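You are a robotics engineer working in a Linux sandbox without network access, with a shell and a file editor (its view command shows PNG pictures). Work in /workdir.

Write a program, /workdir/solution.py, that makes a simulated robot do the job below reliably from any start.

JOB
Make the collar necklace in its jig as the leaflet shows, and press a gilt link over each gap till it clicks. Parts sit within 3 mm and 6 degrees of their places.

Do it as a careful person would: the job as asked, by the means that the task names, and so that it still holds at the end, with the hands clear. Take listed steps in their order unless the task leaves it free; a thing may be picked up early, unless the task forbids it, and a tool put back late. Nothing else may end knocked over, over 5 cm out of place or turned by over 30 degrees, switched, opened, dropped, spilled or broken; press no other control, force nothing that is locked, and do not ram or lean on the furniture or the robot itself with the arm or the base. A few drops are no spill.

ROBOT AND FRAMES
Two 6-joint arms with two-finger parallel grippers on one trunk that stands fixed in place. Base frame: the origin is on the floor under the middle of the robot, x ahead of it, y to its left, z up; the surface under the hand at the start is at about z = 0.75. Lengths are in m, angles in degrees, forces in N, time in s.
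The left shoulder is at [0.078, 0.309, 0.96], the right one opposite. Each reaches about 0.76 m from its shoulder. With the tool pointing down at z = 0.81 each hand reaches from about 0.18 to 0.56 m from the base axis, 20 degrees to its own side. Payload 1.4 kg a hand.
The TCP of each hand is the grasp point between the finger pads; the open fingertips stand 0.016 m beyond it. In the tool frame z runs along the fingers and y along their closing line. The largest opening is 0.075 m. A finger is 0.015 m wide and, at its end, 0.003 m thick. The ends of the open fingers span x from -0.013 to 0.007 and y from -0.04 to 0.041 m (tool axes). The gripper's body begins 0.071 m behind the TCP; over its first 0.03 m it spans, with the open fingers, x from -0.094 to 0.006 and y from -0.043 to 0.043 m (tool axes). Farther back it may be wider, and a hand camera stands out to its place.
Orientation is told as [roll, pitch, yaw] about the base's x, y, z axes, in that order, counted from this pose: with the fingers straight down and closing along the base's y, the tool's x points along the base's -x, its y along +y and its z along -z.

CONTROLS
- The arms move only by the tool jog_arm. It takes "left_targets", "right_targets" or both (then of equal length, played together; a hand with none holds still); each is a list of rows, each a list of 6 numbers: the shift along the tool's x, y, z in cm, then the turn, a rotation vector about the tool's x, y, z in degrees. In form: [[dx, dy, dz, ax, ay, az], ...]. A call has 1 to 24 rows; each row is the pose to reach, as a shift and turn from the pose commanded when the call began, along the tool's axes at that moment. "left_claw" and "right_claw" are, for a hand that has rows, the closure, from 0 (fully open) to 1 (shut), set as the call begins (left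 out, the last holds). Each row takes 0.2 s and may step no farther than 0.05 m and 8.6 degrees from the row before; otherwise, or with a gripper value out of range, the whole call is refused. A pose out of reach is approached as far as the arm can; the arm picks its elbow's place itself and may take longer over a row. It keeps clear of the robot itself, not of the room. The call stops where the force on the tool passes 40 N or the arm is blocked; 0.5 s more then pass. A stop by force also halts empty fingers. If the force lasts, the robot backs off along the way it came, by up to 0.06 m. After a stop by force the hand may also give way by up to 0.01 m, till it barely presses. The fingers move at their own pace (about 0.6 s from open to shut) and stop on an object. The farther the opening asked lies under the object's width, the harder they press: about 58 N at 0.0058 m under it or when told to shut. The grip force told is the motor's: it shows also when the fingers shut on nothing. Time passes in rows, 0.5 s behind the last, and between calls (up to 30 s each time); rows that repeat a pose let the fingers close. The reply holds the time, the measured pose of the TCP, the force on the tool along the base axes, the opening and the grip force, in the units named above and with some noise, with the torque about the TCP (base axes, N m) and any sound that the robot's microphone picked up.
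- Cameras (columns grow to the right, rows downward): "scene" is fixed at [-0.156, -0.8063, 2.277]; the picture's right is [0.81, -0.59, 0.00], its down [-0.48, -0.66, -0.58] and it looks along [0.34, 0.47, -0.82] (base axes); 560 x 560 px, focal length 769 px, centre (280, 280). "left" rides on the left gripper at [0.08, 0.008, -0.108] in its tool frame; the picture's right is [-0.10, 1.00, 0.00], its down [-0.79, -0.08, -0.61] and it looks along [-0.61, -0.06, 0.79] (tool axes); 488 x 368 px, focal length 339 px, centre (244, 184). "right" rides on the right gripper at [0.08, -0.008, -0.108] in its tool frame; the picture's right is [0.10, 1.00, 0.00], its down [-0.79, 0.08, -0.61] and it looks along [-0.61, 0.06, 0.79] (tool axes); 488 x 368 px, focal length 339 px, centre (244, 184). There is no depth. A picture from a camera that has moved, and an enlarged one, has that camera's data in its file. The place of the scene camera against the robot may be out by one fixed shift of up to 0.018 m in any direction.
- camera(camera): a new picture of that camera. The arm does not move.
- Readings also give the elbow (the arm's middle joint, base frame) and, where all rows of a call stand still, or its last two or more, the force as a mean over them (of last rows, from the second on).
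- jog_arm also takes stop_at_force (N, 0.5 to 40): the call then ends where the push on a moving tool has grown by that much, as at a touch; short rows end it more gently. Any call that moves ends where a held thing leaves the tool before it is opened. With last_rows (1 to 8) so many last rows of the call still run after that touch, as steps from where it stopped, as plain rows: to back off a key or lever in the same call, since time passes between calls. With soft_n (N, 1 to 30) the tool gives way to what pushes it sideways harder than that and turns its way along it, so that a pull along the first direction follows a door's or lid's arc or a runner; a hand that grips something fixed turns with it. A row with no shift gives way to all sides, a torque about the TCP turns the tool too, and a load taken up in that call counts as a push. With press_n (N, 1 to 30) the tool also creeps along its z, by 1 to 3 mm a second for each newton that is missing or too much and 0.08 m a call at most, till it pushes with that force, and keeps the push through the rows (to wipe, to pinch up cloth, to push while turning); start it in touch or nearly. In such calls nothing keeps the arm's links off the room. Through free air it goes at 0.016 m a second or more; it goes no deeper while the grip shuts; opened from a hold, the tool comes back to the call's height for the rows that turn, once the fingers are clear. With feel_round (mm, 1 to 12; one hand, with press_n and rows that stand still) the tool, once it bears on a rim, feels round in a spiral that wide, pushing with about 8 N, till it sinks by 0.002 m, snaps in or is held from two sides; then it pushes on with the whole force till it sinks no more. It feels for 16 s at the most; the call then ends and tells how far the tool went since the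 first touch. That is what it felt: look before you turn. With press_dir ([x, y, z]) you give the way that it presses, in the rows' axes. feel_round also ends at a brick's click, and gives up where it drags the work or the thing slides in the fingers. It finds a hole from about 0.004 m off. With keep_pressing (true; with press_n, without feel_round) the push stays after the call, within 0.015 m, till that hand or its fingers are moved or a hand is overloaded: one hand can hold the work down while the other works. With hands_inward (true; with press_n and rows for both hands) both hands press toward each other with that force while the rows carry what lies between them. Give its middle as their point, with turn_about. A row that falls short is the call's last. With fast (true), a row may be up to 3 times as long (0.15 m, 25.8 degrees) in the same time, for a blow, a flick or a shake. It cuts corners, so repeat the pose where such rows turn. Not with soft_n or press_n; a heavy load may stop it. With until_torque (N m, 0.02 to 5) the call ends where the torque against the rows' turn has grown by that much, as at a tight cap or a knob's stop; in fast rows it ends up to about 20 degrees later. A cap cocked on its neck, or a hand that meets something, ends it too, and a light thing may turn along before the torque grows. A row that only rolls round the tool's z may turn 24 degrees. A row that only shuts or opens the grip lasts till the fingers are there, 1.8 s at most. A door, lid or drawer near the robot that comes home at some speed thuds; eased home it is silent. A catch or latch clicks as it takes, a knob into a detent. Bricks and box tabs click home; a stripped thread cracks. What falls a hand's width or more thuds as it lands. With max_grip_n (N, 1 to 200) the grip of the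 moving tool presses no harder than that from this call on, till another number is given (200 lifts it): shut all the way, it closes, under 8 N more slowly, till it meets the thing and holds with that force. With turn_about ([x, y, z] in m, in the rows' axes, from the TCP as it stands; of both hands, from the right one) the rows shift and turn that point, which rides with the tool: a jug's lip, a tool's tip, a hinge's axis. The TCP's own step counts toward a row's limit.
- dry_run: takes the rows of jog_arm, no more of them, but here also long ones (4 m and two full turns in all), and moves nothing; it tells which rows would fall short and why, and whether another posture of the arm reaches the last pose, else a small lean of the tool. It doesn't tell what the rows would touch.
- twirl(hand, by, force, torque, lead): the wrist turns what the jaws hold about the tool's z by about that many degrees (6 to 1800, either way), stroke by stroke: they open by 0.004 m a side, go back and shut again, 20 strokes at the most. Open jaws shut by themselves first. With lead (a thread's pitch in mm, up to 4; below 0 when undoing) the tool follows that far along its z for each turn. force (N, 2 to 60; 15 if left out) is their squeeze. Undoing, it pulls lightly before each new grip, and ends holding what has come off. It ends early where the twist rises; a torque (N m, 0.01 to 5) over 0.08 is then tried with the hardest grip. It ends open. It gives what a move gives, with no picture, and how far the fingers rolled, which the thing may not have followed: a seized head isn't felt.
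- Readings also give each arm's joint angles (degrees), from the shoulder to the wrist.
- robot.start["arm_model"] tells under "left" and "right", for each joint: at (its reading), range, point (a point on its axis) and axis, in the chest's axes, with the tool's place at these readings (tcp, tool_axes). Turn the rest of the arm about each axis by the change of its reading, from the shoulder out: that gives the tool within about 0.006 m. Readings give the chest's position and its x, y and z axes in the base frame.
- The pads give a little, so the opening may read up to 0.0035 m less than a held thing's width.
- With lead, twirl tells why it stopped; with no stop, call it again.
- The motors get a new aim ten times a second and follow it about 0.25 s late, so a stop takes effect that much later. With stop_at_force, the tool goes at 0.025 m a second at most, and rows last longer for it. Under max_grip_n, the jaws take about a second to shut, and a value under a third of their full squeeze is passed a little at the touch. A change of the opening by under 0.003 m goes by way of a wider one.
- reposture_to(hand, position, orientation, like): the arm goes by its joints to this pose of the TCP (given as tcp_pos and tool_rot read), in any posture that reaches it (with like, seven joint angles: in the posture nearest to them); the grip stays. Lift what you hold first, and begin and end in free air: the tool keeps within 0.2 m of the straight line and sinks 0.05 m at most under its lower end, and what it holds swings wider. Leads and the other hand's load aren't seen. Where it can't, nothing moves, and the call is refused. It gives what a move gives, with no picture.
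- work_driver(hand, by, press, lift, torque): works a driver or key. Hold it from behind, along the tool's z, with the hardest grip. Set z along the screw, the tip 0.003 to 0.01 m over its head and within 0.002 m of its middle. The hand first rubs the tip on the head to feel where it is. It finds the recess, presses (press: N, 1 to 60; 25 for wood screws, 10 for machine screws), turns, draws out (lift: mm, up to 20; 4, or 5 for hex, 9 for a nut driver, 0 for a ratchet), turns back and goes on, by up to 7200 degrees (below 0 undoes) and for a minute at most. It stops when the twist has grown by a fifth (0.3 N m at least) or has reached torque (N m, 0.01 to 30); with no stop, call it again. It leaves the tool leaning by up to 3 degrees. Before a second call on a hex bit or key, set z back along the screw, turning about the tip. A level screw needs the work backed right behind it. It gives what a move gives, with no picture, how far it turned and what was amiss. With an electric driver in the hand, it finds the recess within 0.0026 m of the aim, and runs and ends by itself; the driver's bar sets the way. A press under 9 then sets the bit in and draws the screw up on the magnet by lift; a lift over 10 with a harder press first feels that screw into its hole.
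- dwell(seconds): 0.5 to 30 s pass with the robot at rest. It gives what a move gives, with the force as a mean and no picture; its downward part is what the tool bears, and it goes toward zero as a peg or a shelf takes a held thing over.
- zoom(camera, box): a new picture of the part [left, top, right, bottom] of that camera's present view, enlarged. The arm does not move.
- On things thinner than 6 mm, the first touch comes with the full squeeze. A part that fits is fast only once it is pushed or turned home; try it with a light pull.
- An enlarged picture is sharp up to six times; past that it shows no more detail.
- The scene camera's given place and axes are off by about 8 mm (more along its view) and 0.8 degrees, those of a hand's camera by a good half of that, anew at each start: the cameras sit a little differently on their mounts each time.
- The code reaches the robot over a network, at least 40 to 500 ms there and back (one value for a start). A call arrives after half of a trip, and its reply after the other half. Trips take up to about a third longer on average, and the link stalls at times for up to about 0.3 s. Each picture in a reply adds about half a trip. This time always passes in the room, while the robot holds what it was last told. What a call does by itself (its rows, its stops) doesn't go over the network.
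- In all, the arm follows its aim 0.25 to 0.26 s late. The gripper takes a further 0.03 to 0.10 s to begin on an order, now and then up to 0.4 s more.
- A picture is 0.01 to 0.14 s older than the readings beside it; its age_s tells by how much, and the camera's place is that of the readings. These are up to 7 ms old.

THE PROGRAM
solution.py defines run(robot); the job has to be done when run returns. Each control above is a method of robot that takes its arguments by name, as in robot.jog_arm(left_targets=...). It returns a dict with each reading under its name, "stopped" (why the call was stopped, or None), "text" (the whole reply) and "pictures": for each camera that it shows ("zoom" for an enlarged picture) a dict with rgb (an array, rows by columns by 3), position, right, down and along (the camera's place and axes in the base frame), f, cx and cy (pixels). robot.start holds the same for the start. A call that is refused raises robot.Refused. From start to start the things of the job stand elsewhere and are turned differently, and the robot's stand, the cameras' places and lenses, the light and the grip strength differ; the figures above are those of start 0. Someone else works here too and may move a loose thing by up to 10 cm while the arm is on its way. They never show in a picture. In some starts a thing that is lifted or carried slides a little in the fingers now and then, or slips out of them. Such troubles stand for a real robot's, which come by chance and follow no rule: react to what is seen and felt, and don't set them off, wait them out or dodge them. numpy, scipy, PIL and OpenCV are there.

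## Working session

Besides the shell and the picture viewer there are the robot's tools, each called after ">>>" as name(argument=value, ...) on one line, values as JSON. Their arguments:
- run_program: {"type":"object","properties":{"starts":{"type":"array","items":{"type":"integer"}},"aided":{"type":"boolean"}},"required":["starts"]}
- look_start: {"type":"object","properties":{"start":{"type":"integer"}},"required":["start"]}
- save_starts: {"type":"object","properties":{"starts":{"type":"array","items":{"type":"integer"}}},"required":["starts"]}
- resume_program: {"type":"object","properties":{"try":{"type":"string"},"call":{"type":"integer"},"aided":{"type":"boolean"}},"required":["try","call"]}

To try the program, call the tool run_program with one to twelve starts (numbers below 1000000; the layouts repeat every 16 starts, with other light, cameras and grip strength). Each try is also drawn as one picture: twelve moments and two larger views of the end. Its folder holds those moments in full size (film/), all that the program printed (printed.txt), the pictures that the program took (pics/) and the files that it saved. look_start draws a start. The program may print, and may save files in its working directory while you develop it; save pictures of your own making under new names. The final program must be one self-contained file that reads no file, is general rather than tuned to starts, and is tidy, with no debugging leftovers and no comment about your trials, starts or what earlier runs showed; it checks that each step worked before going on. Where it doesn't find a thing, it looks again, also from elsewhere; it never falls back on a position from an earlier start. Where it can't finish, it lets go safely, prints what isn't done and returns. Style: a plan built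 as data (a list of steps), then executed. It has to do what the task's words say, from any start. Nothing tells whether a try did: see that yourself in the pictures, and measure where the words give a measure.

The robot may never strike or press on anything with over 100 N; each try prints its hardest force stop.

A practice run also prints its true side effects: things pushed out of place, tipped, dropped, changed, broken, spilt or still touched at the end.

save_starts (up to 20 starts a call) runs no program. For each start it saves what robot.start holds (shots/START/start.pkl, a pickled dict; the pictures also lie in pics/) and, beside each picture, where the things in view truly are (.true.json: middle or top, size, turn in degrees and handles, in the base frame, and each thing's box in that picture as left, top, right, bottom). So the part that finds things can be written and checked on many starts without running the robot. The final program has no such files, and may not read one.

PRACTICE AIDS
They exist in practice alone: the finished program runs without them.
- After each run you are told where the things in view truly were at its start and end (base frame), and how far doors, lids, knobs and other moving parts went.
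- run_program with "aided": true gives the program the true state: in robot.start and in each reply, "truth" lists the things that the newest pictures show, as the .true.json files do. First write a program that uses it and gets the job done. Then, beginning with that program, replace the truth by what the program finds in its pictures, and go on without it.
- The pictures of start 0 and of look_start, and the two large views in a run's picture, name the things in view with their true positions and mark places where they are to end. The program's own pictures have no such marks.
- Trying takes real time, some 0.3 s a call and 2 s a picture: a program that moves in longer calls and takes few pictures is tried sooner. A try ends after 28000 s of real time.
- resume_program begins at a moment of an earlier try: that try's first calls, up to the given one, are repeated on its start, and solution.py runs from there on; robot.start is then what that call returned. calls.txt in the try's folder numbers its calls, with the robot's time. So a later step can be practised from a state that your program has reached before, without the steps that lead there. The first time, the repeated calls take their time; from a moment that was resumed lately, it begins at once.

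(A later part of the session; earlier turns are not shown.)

```bash
cd /workdir && cp -r src src_028 && wc -l src/*.py && cat build.sh && cat src/e_bench.py
```

```text
  290 src/a_geom.py
  337 src/b_vision.py
  160 src/c_room.py
  295 src/d_arm.py
  242 src/e_bench.py
  120 src/f_plan.py
  382 src/g_job.py
   66 src/z_dev.py
 1892 total
#!/bin/bash
# build.sh [experiment.py]  -> dev build ; build.sh final -> clean
cd /workdir
if [ "$1" = final ]; then cat src/[a-y]_*.py | grep -v '^ *note(' > solution.py
else { cat src/[a-y]_*.py; echo "main = globals().get('run')"; cat src/z_dev.py $@; } > solution.py; fi
python3 -m py_compile solution.py && wc -l solution.py
# ------------------------------------------------------------------------- getting to know the bench

class Part:
    """A plaque or link that has been found; bearing is that of its seat, once it sits there."""

    def __init__(self, kind, pose, bearing=None):
        self.kind, self.pose, self.bearing = kind, pose, bearing

    @property
    def place(self):
        return self.pose[:3, 3]

    @property
    def bottom(self):
        return np.vstack(self.solids)[:, Z].min()

    @property
    def solids(self):
        return [carried(self.pose, solid) for solid in SHAPES[self.kind].solids]

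    def covers(self, point):
        outline = cv2.convexHull(np.float32(self.solids[0][:, :2] / MM))
        return cv2.pointPolygonTest(outline, tuple(point[:2] / MM), True) > -6


KIT = Counter(step.kind for step in PLAN if step.kind)
OVERLOOKS = [[(-0.08, -0.2), (0.08, -0.24), (0.08, -0.38), (-0.08, -0.36), (-0.07, 0.2), (0.06, 0.3), (-0.07, 0.36)],
             [(0, 0.45), (0.15, 0.3), (0.05, 0.15), (-0.15, 0), (0.03, 0), (0.15, -0.25), (0, -0.48)]]
ROOM_TINT, WOOD_TINT = (1.045, 1, 0.87), (1.11, 1, 0.77)  # what each camera's colours are balanced to
LEAFLET = np.array([(x, y, z) for x, z in ((0.137, 0.76), (0.29, 1.02)) for y in (-0.185, 0.245)])


class Bench:
    """Both arms, what is known of the things on the table, and the ways to find out more."""

    def __init__(self, robot):
        self.left, self.right = self.arms = Arm(robot, 'left', 1), Arm(robot, 'right', -1)
        self.parts = []
        self.hints = []  # places where a part has gone missing
        self.unfound = KIT  # what the last survey has left missing
        self.active = None
        self.ground = None

    def relief(self, without=None):
        return self.ground.with_parts(part for part in self.parts if part is not without)

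    def airspace(self):
        """The relief, raised to the height of any part that has not been found."""
        return self.ground.with_parts(self.parts, floor=BOARD_Z + 0.02)

    def park(self, arm):
        """Takes an arm up and out to its own side."""
        rest = np.array([60 * arm.side, -8, 108, 76, 0, 0]) * DEG
        if self.ground is None:
            arm.sweep(np.linspace(arm.aim, rest, 40))
        else:
            arm.travel(rest, self.airspace())

    def take_turn(self, arm):
        if self.active not in (None, arm):
            self.park(self.active)
        self.active = arm

    def calibrate(self):
        for arm in self.arms:
            self.park(arm)
        for arm in self.arms:
            self.take_turn(arm)
            if not arm.sightings:
                self.first_sighting(arm)
            tried = [posture for posture, _, _ in arm.sightings]
            while (len(arm.sightings) < 11 or arm.mount is arm.told_mount) and len(tried) < 24:
                arm.calibrate()
                self.ground = Relief.of_bench(arm.base @ inv(arm.told_base))
                if len(arm.sightings) >= 4 and arm.mount is arm.told_mount:
                    self.find_fingers(arm)
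                room = 0.06 if arm.mount is arm.told_mount else 0.03
                tips, _ = arm.viewpoints(JIG[:3, 3], self.ground, (0.22, 0.28, 0.35, 0.43), (5, 20, 35, 45, 55),
                                         (-30, 0, 30), 0.25, room)
                postures = arm.joints_for(tips)
                novelty = norm((postures[:, None] - tried) * [2.5, 1.5, 1, 1, 1, 0.6], axis=2).min(1)
                tried.append(postures[novelty.argmax()])
                arm.travel(tried[-1], self.ground)
                shot = arm.shoot()
                arm.note_sighting(shot, search_jig(shot, JIG, 0.06, np.arange(-10, 11, 5) * DEG))
            if len(arm.sightings) < 7 or arm.mount is arm.told_mount:
                raise Setback(f'the {arm.name} camera does not show the jig and the fingers well enough')
            arm.calibrate()
            note(arm.name, mm(arm.errors.base), arm.errors.joints / DEG, np.std([mm(motion_between(JIG, arm.tip_at(q) @ arm.camera_mount @ K)) for q, K, _ in arm.sightings], 0))
        left, right = self.left.anchor, self.right.anchor
        place = shift(*(left + right) / 2) @ turn(Z, -np.arctan2(*left - right)) @ shift(-ANCHOR[X])
        self.left.robot_place = self.right.robot_place = place
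        self.ground = Relief.of_bench(place)
        note('place', mm(motion_between(np.eye(4), place)))

    def first_sighting(self, arm):
        """Looks for the jig from high above the table ahead, and takes the colour balance from its wood."""
        for x, y in ((0.43, 0), (0.5, -0.08), (0.35, 0.08), (0.5, 0.15), (0.35, -0.15)):
            point = np.array([x, y, JIG_Z])
            tips, _ = arm.viewpoints(point, Relief(np.zeros(Relief.CELLS, np.float32)), (0.42, 0.46), (35, 42, 50),
                                     above=0.2)
            postures = arm.joints_for(tips)
            arm.sweep(np.linspace(arm.aim, postures[arm.ease(tips).argmax()], 40), opening=0.0)
            shot = arm.shoot()
            average = shot.rgb[shot.free > 0].mean(0)
            arm.balance = arm.balance * ROOM_TINT * np.clip(average[1], 105, 145) / average
            shot = arm.shoot()
            fit = search_jig(shot, shift(*point), 0.16, np.arange(-20, 20, 5) * DEG)
            turned = [refine(fit.pose @ turn(Z, k * 40 * DEG), spread(5, 2), [shot], rim_edges, (1.5,))
                      for k in (0, 1, -1)]
            fit = max(turned, key=lambda f: f.matched - 0.5 * f.in_sight + 4 * (f is turned[0]))
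            if arm.note_sighting(shot, fit):
                wood = sample(shot.rgb, shot.project(carried(fit.pose, level(circle(0.08, 99), 0)))[None])
                colour = np.median(wood[likeness('wood', wood) > 0.5], axis=0)
                arm.balance = arm.balance * WOOD_TINT * colour[1] / colour
                arm.errors = arm.errors._replace(base=motion_between(arm.told_base, JIG @ inv(fit.pose) @ arm.told_base))
                return
        raise Setback(f'the {arm.name} camera does not find the jig')

    def find_fingers(self, arm):
        """Measures where the fingertips are in the camera, against the bright wood of the jig."""
        tips, views = arm.viewpoints(JIG[:3, 3], self.ground, (0.2, 0.22, 0.25, 0.3), (20, 30, 40, 50, 60),
                                     above=0.08, room=0.025)
        cost = norm(views, axis=1) / unit(views)[:, Z] ** 0.5
        arm.travel(arm.joints_for(tips[cost.argmin()]), self.ground)
        shots = []
        for opening in (0.06, 0.04, 0.02):
            arm.set_jaws(opening)
            shot = arm.shoot(carried(arm.tip, np.array([[0, 0, -0.01]]))[0], 0.11)
            shot.pose, shot.free = arm.told_mount, np.ones_like(shot.free)
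            shots.append(shot)

        def find_edges(shot, pose, reach):
            fingers = Shape(finger_solids(shot.opening, 1), None, None)
            return outline_edges(shot, pose, reach, 'finger', fingers, lambda p, _: p[:, Z] < pose[Z, 3] - 0.016)

        fit = refine(np.eye(4), spread(10, 0.01), shots, find_edges, (12, 8, 6, 4, 2, 1.5, 1, 0.6))
        if fit.matched > 0.6 * fit.in_sight:
            arm.mount = inv(fit.pose) @ arm.told_mount
        arm.set_jaws(0.0)

    # -- finding the parts

    def arm_near(self, point):
        """The arm that is best placed to look at a point, with the other one out of its way."""
        arm = min(self.arms, key=lambda a: norm((point - a.base[:3, 3])[:2]) - 0.1 * (a is self.active))
        self.take_turn(arm)
        return arm

    def go_look(self, arm, point, distances, slant, unlike=()):
        """Brings the camera to look at a point at about a slant, if asked from another side than earlier shots."""
        airspace = self.airspace()
        tips, views = arm.viewpoints(point, airspace, distances, (5, 15, 30, 45, 55), (-40, 0, 40), room=0.012)
        if not len(tips):
            raise Setback(f'the {arm.name} camera cannot be brought to look there')
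        postures = arm.joints_for(tips)
        cost = abs(np.arccos(unit(views)[:, Z]) / DEG - slant) / 15 + 15 * norm(views, axis=1)
        cost += 0.5 * norm(postures - arm.aim, axis=1) + 0.3 * abs(postures[:, 4:]).sum(1)
        cost += 2 * ramp(arm.ease(tips), 10 * DEG, 2 * DEG)
        cost += 5 * self.relief().hides(np.tile(point + [0, 0, 0.012], (len(views), 1)), point + views)
        over_beam = carried(inv(arm.robot_place), point + views * (BEAM_TOP - point[Z]) / views[:, Z:])
        cost += 5 * ramp(over_beam[:, X] - BEAM_FRONT, 0.015, -0.01)
        for shot in unlike:
            cost += 6 * ramp(unit(views) @ unit(shot.eye - point), 0.75 if shot is unlike[-1] else 0.95, 1)
        arm.travel(postures[cost.argmin()], airspace, opening=0.0)

    def close_ups(self, point, width=0.14, earlier=()):
        """Two enlarged pictures of a place, from different sides."""
        arm, shots = self.arm_near(point), []
        for slant in (15, 45):
            self.go_look(arm, point, (0.2, 0.24, 0.28, 0.34), slant, [*earlier, *shots])
            shots.append(arm.shoot(point, width))
        return shots

    def forget(self, part):
        self.parts.remove(part)
        self.hints.append(part.place[:2])

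    def discount_known(self, shots):
        """Forgets the loose parts that are no longer in their places, and blanks the known ones in the shots."""
        for part in list(self.parts):
            shares = [colour_share(part.kind, part.pose, shot, self.ground.hides) for shot in shots]
            if part.bearing is None and max((s for s in shares if s is not None), default=1) < 0.3:
                note('gone', part.kind, part.pose[:3, 3] / MM, shares)
                self.forget(part)
        self.blank_known(shots)

    def blank_known(self, shots):
        """Seated parts stay in view unless their like is sought, since something may have fallen on them."""
        for shot, part in itertools.product(shots, self.parts):
            if part.bearing is None or part.kind in self.missing():
                shot.blank(*part.solids)

    def examine(self, kind, point):
        """Looks closely for a part near a point, twice if in doubt, and adds it to the known ones."""
        shots, fits = [], []
        for _ in range(2):
            shots = self.close_ups(point, earlier=shots)
            self.discount_known(shots)
            relief = self.relief()
            spot = np.r_[point[:2], np.percentile(relief.height(point + level(circle(0.012), 0)), 30)]
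            fits.append(recognise(kind, spot, shots, relief))
            note('examine', kind, (point / MM).round(), versus(kind, fits[-1]))
            point = fits[-1].pose[:3, 3]
            if not 0.45 < fits[-1].share < 0.75:
                break
        fit = max(fits, key=lambda f: f.share)
        if fit.share > (0.58 if kind == 'link' else 0.68) and fit.matched > 62:
            self.parts.append(Part(kind, fit.pose))

    def missing(self):
        return KIT - Counter(part.kind for part in self.parts)

    def search(self, places):
        """Looks over some places from high up, then closely at whatever may be a missing part."""
        shots = []
        for point in level(np.array(places), BOARD_Z):
            arm = self.arm_near(point)
            with contextlib.suppress(Setback):
                self.go_look(arm, point, (0.38, 0.44), 15)
            shots.append(arm.shoot())
            shots[-1].blank(LEAFLET)
        self.discount_known(shots)
        for kind in (*PAINTS, 'white', 'link'):
            leads = likely_spots(kind, shots, self.ground, self.hints) if self.missing()[kind] else []
            leads = [lead for lead in leads if not any(part.covers(lead) for part in self.parts if part.bearing is None)]
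            del leads[self.missing()[kind] + 3:]
            while best := range(min(self.missing()[kind], len(leads))):
                with contextlib.suppress(Setback):
                    self.examine(kind, leads.pop(min(best, key=lambda i: norm(leads[i] - self.active.tip[:3, 3]))))
            self.blank_known(shots)
        self.unfound = self.unfound & self.missing()

    def survey(self):
        """Checks that the known parts are still in their places, and finds the others."""
        for places in OVERLOOKS * 2:
            self.search(places)
            if not self.missing():
                break
        self.unfound = self.missing()
```

```bash
cd /workdir && cat src/g_job.py
```

```text
# ------------------------------------------------------------------------------------ doing the work

GRIP_FORCE = 25
TRIES = 8


class Job(Bench):
    """The actions of the plan."""

    def __init__(self, robot):
        super().__init__(robot)
        self.troubles = (Setback, robot.Refused, ValueError, cv2.error)
        self.held = None  # the part in the active hand, with its pose in the tip's frame
        self.taken = None  # its pose there when it was taken, or when it was last seen to have slid
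        self.last_move = None
        self.penalties = {kind: np.zeros((2, len(grasps.tip))) for kind, grasps in GRASPS.items()}

    def loose(self, kind):
        """The known parts of a kind that are not yet seated, the last seen first."""
        return [part for part in reversed(self.parts) if part.kind == kind and part.bearing is None]

    def seated(self, bearing):
        return next((part for part in self.parts if part.bearing == bearing), None)

    @property
    def clicks(self):
        return sum(arm.clicks for arm in self.arms)

    @property
    def fast_links(self):
        return self.clicks - sum(arm.pops for arm in self.arms)

    # -- taking and putting down

    def choose(self, kind, bearing):
        """The next move toward a seat; a part that lies loose on the jig is dealt with first."""
        goal = seat_of(kind, bearing) @ toe_in(kind)
        lengthwise = GRASPS[kind].width > 1.5 * SHAPES[kind].size[Y]

        def plan(planner, part, skew=0.0):
            penalties = self.penalties[kind] + np.where(lengthwise & (skew != 0), np.inf, 0)
            return planner(self.arms, Part(kind, yawed(part.pose, skew)), goal, self.relief(part), penalties)

        parts = sorted(self.loose(kind), key=lambda p: (norm(p.place[:2]) > JIG_RADIUS, plan(direct_move, p)[0].cost))
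        for skew, part in itertools.product(np.array([0, 15, -15, 30, -30, 45, -45]) * DEG, parts):
            move = plan(next_move, part, skew)._replace(part=part, skew=skew)
            if np.isfinite(move.cost):
                note('MOVE', kind, bearing, describe(move))
                return move
        for part in self.loose(kind):
            self.forget(part)
        raise Setback('no such part was found within reach')

    def pick(self, move):
        """Looks at the part once more from just above it, takes it and checks how it sits in the fingers."""
        arm, part = move.arm, move.part
        grasp, width, _ = (column[move.grasp] for column in GRASPS[part.kind])
        tip, self.last_move = yawed(part.pose, move.skew) @ grasp, move
        up = unit(UP - tip[:3, Y] * tip[Z, Y])
        self.take_turn(arm)
        arm.calibrate()
        arm.take_up_aim()
        arm.travel(arm.joints_for(arm.lifted(tip, HOVER * up)), self.airspace(), width + move.spare)
        shot = arm.shoot(part.place, 0.12)
        self.forget(part)
        self.discount_known([shot])
        doubt, hidden = spread((3, 3, 1), (0.3, 0.3, 3)), self.relief().hides
        fit = max((fit_part(part.kind, part.pose, doubt, [shot], reaches, hidden) for reaches in (NEAR, AROUND)),
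                  key=lambda f: f.share)
        note('hover', mm(motion_between(part.pose, fit.pose)), versus(part.kind, fit))
        if fit.share < 0.55:
            raise Setback('the part is no longer where it was')
        part.pose = yawed(fit.pose, move.skew)
        tip = part.pose @ grasp
        arm.settle(shift(*up * 0.012) @ tip, move.spare / MM / 6, 3, tries=4)
        arm.settle(tip, 1.3, 0.8)
        note('at grasp', mm(motion_between(tip, arm.tip)))
        if norm(motion_between(tip, arm.tip)[:3]) > 3 * MM:
            raise Setback('something keeps the fingers from the part')
        arm.set_jaws(0.0, max_grip_n=GRIP_FORCE)
        note('gripped', round(arm.opening / MM, 1), mm(motion_between(tip, arm.tip)))
        if abs(arm.opening - width) > 4.5 * MM:
            arm.set_jaws(width + move.spare)
            raise Setback('the fingers did not close on the part as meant')
        self.taken = inv(arm.tip) @ part.pose
        self.taken[Y, 3] = inv(grasp)[Y, 3]
        self.held = Part(part.kind, self.taken)
        arm.slide(arm.lifted(tip, HOVER * up), 8 * MM)
        self.check_hold(0.1)

    def check_hold(self, width):
        """Measures how the held part sits in the fingers; gives the picture, with the part blanked."""
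        arm, kind, before = self.active, self.held.kind, self.taken
        if arm.opening < 4 * MM:
            raise Setback('the part has slipped out of the fingers')
        shot = arm.shoot((arm.tip @ before)[:3, 3], width)
        views = [shot.seen_from(shot.tip)]
        fit = fit_part(kind, before, spread((1, 0.5, 1), (1, 2, 1)), views, NEAR)

        def merit(slid):
            return slid.share - 0.22 - 0.3 * norm(motion_between(before, slid.pose)[3:])

        if fit.share < 0.78:  # it may have slid, or turned between the pads
            guesses = turn(Y, np.array([0, -15, 15, -35, 35]) * DEG) @ before
            slid = max((fit_part(kind, guess, spread((3, 0.5, 3), (1, 5, 1)), views, FAR) for guess in guesses), key=merit)
            if merit(slid) > fit.share:
                fit, self.taken = slid, slid.pose
        note('hold', mm(motion_between(before, fit.pose)), versus(kind, fit._replace(pose=shot.tip @ fit.pose)))
        if fit.share < 0.3:
            raise Setback('the part is not seen in the fingers')
        self.held.pose = fit.pose
        shot.blank(*Part(kind, shot.tip @ fit.pose).solids)
        return shot

    def tip_for(self, goal):
        """The hand's pose that puts the held part at a goal, a little tilted if the hand cannot be there otherwise."""
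        arm, relief, middle = self.active, self.relief(), shift(*self.held.place)
        for tilt in np.array([0, 2, -2, 4, -4, 6, -6]) * DEG:
            tip = goal @ inv(self.held.pose) @ middle @ turn(Y, tilt) @ inv(middle)
            gap = min(hand_gap(relief, tip, arm.opening, 0), arm.body_gap(relief, tip, arm.opening))
            if arm.ease(tip) > 0 and gap > -2.5 * MM:
                return tip
        raise Setback('the part has slid too far in the fingers')

    def carry_over(self, tip):
        arm = self.active
        arm.travel(arm.joints_for(arm.lifted(tip, HOVER * UP)), self.airspace(), load=np.vstack(self.held.solids))

    def let_go(self):
        """Eases off, opens as wide as there is room for and lifts the hand."""
        arm, relief = self.active, self.relief()
        arm.ease_off()
        roomy = hand_gap(relief, shift(z=MM) @ arm.tip, arm.opening + SPARES[0], 1) > 0
        arm.set_jaws(arm.opening + (SPARES[0] if roomy else RELEASE_SPARE))
        self.held = None
        self.hints.append(arm.tip[:2, 3])
        arm.rise(HOVER)

    def put_aside(self, move):
        """Puts the held part down with the hand turned as planned, and sees how it has come to lie."""
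        arm, goal, meant = self.active, move.goal, Part(self.held.kind, move.goal)
        planned = goal @ GRASPS[meant.kind].tip[move.grasp]
        self.carry_over(planned)
        with contextlib.suppress(Setback):
            self.check_hold(0.1)
        actual = Part(meant.kind, planned @ self.held.pose)
        tip = shift(*(meant.place - actual.place)[:2], meant.bottom - actual.bottom) @ planned
        slotted = meant.kind == 'link' and goal[Z, Z] > 0.7 and self.ground.height(meant.place, 4) - meant.bottom > 3 * MM
        arm.settle(shift(z=9 * MM) @ tip, 0.8, 1.5)
        if slotted:
            arm.wiggle_down(shift(z=-MM) @ tip, 3 * MM * np.cross(goal[:3, X], UP))
        else:
            arm.slide(shift(z=-MM) @ tip, 2 * MM)
        self.let_go()
        self.examine(meant.kind, meant.place)

    def put_down_here(self):
        """Lowers the held part on to whatever is under it."""
        arm, relief = self.active, self.relief()
        under_part = relief.gap(carried(arm.tip, np.vstack(self.held.solids))).min()
        arm.slide(shift(z=-min(under_part, hand_gap(relief, arm.tip, arm.opening, 1))) @ arm.tip)
        self.let_go()

    def fetch(self, kind, bearing):
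        """Brings a part over its seat, taking it anew on the way if the hand cannot seat it otherwise."""
        for _ in range(8):
            if self.missing() - self.unfound and self.hints:
                self.search([self.hints[-1] + offset for offset in circle(0.05, 3)])
            if self.missing() - self.unfound or not self.loose(kind):
                self.survey()
            self.hints = []
            move = self.choose(kind, bearing)
            self.pick(move)
            if move.final:
                self.carry_over(self.tip_for(move.goal))
                return move.goal
            self.put_aside(move)
        raise Setback('the part could not be turned the right way')

    # -- seating

    def jig_in(self, shot, least_share=0.35):
        """The shift and turn by which a shot shows the jig, with its plaques, away from where it is thought to be."""
        relief, plaques = self.relief(), [part for part in self.parts if part.bearing in POCKETS]

        def find_edges(shot, pose, reach):
            def hidden(test):
                return lambda points, eye: test(carried(JIG @ inv(pose), points), eye)

            found = [rim_edges(shot, pose, reach, hidden(relief.hides))]
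            for part in plaques:
                local = inv(JIG) @ part.pose
                edges = outline_edges(shot, pose @ local, reach, part.kind, SHAPES[part.kind],
                                      hidden(relief.hides_in_pocket))
                found.append(edges._replace(points=carried(local, edges.points)))
            return Edges(*(np.concatenate(column) for column in zip(*found)))

        fit = refine(JIG, spread((2, 2, 1), (0.2, 0.2, 0.5)), [shot], find_edges, (5, 3, 2, 1.2, 1))
        note('jig', mm(motion_between(JIG, fit.pose)), round(fit.matched), fit.in_sight)
        if fit.share < least_share:
            raise Setback('the jig is not seen where it should be')
        self.active.note_sighting(shot, fit)
        return fit.pose @ inv(JIG)

    def jig_views(self, point, width=0.22):
        return [shot.seen_from(self.jig_in(shot, 0)) for shot in self.close_ups(point, width)]

    def line_up(self, goal, way_in):
        """Brings the held part to the start of its way in, by a picture of it and the jig; gives the hand's last pose."""
        arm = self.active
        arm.slide(shift(*way_in[:2], HOVER) @ goal @ inv(self.held.pose))
        tip = self.jig_in(self.check_hold(0.18)) @ self.tip_for(goal)
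        arm.settle(shift(*way_in) @ tip, 0.8, 1.2)
        note('over', mm(motion_between(shift(*way_in) @ tip, arm.tip)))
        return tip

    def sits(self, kind, bearing, shots):
        """Whether shots show a part in its seat, and the fit that says so."""
        seat, corners = seat_of(kind, bearing), SHAPES[kind].solids[0]
        fit = fit_part(kind, seat, spread(3, 5), shots, hidden=self.relief(self.seated(bearing)).hides_in_pocket)
        note('SEAT', mm(motion_between(np.eye(4), inv(seat) @ fit.pose)), versus(kind, fit))
        out_by = norm(carried(fit.pose, corners) - carried(seat, corners), axis=1).max()
        return fit.share > 0.5 and out_by < (3.5 if kind == 'link' else 2.2) * MM, fit

    def confirm_seat(self, kind, bearing):
        """Looks from two sides at the part that was let go at a seat, and notes where it is."""
        seat = seat_of(kind, bearing)
        sits, fit = self.sits(kind, bearing, self.jig_views(seat[:3, 3]))
        if sits:
            self.parts.append(Part(kind, seat, bearing))
            return
        if fit.share > 0.7:
            self.parts.append(Part(kind, fit.pose))
        else:
            self.examine(kind, seat[:3, 3])
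        raise Setback('the part does not sit in its place')

    def lay(self, kind, bearing):
        """Sets a plaque's inner edge down inside its pocket, slides it home and lets the outer edge fall."""
        goal, seat = self.fetch(kind, bearing), seat_of(kind, bearing)
        arm, sideways, outward = self.active, seat[:3, X], seat[:3, Y]
        tip = self.line_up(goal, 4 * MM * outward + [0, 0, 5 * MM])
        arm.slide(shift(*4 * MM * outward[:2], -2.5 * MM) @ tip, 2 * MM)
        note('down', mm(motion_between(shift(*4 * MM * outward) @ tip, arm.tip)))
        shove = np.outer([0, 0, 0.2, 0.2, -0.2, -0.2, 0, 0], sideways) - np.outer([0, 0.3, 0.7, 1, 1, 1, 1, 1], outward)
        for newtons in (1.9, 3.2):
            if (tip - arm.tip)[:3, 3] @ outward < MM:
                arm.push(tip, newtons * (shove - [0, 0, 0.6]))
        self.let_go()
        self.confirm_seat(kind, bearing)

    def inspect(self):
        """Looks over all the plaques, and lays anew any that has left its pocket."""
        shots = self.jig_views(JIG[:3, 3], 0.3)
        for bearing, kind in POCKETS.items():
            if self.seated(bearing) and not self.sits(kind, bearing, shots)[0]:
                self.forget(self.seated(bearing))
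                self.confirm_seat(kind, bearing)
            if not self.seated(bearing):
                self.lay(kind, bearing)

    def feel_holes(self, tip, ahead):
        """Lowers the held link, brushing its pegs lightly to and fro over the holes; tells whether they went in."""
        arm, rows = self.active, np.arange(24)
        arm.wiggle_down(shift(z=3 * MM) @ tip, 2.5 * MM * ahead)
        note('down', mm(motion_between(tip, arm.tip)))
        if arm.tip[Z, 3] - tip[Z, 3] > 4 * MM:
            sway = np.interp(rows, (0, 12, 22), (0.1, 0.7, 0))
            arm.push(shift(z=6 * MM) @ tip, np.c_[sway * np.cos(rows), sway * np.sin(rows), -0.7 - 0.04 * rows])
        return arm.tip[Z, 3] - tip[Z, 3] < 5.6 * MM

    def press_home(self, clicks):
        """Presses, harder each time, till more than so many clicks are heard; gives False if the hand skids instead."""
        arm, start = self.active, self.active.tip
        for depth in (0.02, 0.035):
            if self.clicks == clicks:
                arm.slide(shift(z=-depth) @ start, 4 * MM)
                note('pressed', mm(motion_between(start, arm.tip)))
            if self.clicks == clicks and norm((arm.tip - start)[:2, 3]) > 0.21 * depth:
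                arm.ease_off()
                return False
        return True

    def tamp(self, bearing):
        """Presses with the shut fingers on a link that sits in its holes."""
        seat = seat_of('link', bearing)
        costs = np.array([access_costs(arm, TAMPS, seat[None], self.relief(), 0)[0] for arm in self.arms])
        if not np.isfinite(costs.min()):
            raise Setback('neither hand can press on the link')
        which, way = np.unravel_index(costs.argmin(), costs.shape)
        arm, tip = self.arms[which], seat @ TAMPS.tip[way]
        note('tamp', bearing, arm.name, costs.min())
        self.take_turn(arm)
        arm.travel(arm.joints_for(shift(z=0.02) @ tip), self.airspace(), 0.0)
        arm.settle(self.jig_in(arm.shoot(seat[:3, 3], 0.18)) @ tip, 0.9, 1.5)
        self.press_home(self.clicks)
        arm.ease_off()
        arm.rise(HOVER)

    def join(self, kind, bearing):
        """Puts a link's pegs into the holes beside a gap and presses it till it clicks."""
        if self.seated(bearing):
            return
        goal, clicks, fast = self.fetch(kind, bearing), self.clicks, self.fast_links
        ahead = unit(self.active.tip[:3, X] * [1, 1, 0])  # the way in which the camera judges worst
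        for offset in np.array([0, 2, -2, 0.7, -0.7]) * MM:
            tip = self.line_up(shift(*offset * ahead) @ goal, (0, 0, PEG_LENGTH + 2 * MM))
            if (self.feel_holes(tip, ahead) or self.clicks > clicks) and self.press_home(clicks):
                break
        else:
            raise Setback('the pegs do not find the holes')
        self.let_go()
        if self.fast_links > fast:
            self.parts.append(Part(kind, seat_of(kind, bearing), bearing))
            return
        self.confirm_seat(kind, bearing)
        for _ in range(2):
            if self.fast_links <= fast:
                self.tamp(bearing)
        if self.clicks == clicks:
            self.forget(self.seated(bearing))
            self.examine(kind, goal[:3, 3])
            raise Setback('the link does not click')

    def secure(self):
        """Presses the links again, one after the other, as long as one has been heard to come out."""
        gaps = [step.bearing for step in PLAN if step.action == 'join']
        for gap in gaps:
            if self.fast_links < len(gaps):
                self.tamp(gap)
        if self.fast_links < len(gaps):
            raise Setback('a link has come out and does not click again')

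    def withdraw(self):
        self.take_turn(None)

    # -- setbacks

    def recover(self):
        """Empties the hand after a setback; a part that is still held goes back to where it came from."""
        arm, move, self.last_move = self.active, self.last_move, None
        if move:
            tips = GRASPS[move.part.kind].tip
            alike = norm((tips - tips[move.grasp])[:, :3, :3], axis=(1, 2)) < 0.15
            self.penalties[move.part.kind][self.arms.index(move.arm), alike] += 2
        if self.held:
            arm.ease_off()
            self.hints.append(arm.tip[:2, 3])
            if arm.opening < 4 * MM:
                self.held = None
            elif move:
                self.put_aside(move._replace(goal=move.part.pose))
            else:
                self.put_down_here()

    def carry_out(self, step):
        """Tries a step until it has worked; tells whether it has."""
        for _ in range(TRIES):
            try:
                self.recover()
                getattr(self, step.action)(*(value for value in step[1:] if value is not None))
                self.last_move = None
                return True
            except self.troubles as trouble:
                note('SETBACK', *step, trouble, '' if isinstance(trouble, Setback) else traceback.format_exc())
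                print(f'{in_words(step)}: {trouble}')
        return False


def in_words(step):
    return ' '.join(str(value) for value in step if value is not None)


def run(robot):
    job = Job(robot)
    for index, step in enumerate(PLAN):
        note(job, step)
        if not job.carry_out(step):
            print('Not done:', '; '.join(in_words(undone) for undone in PLAN[index:-1]))
            job.carry_out(PLAN[-1])
            return
    print('Done: nine plaques lie in their pockets and nine links have clicked.')
```

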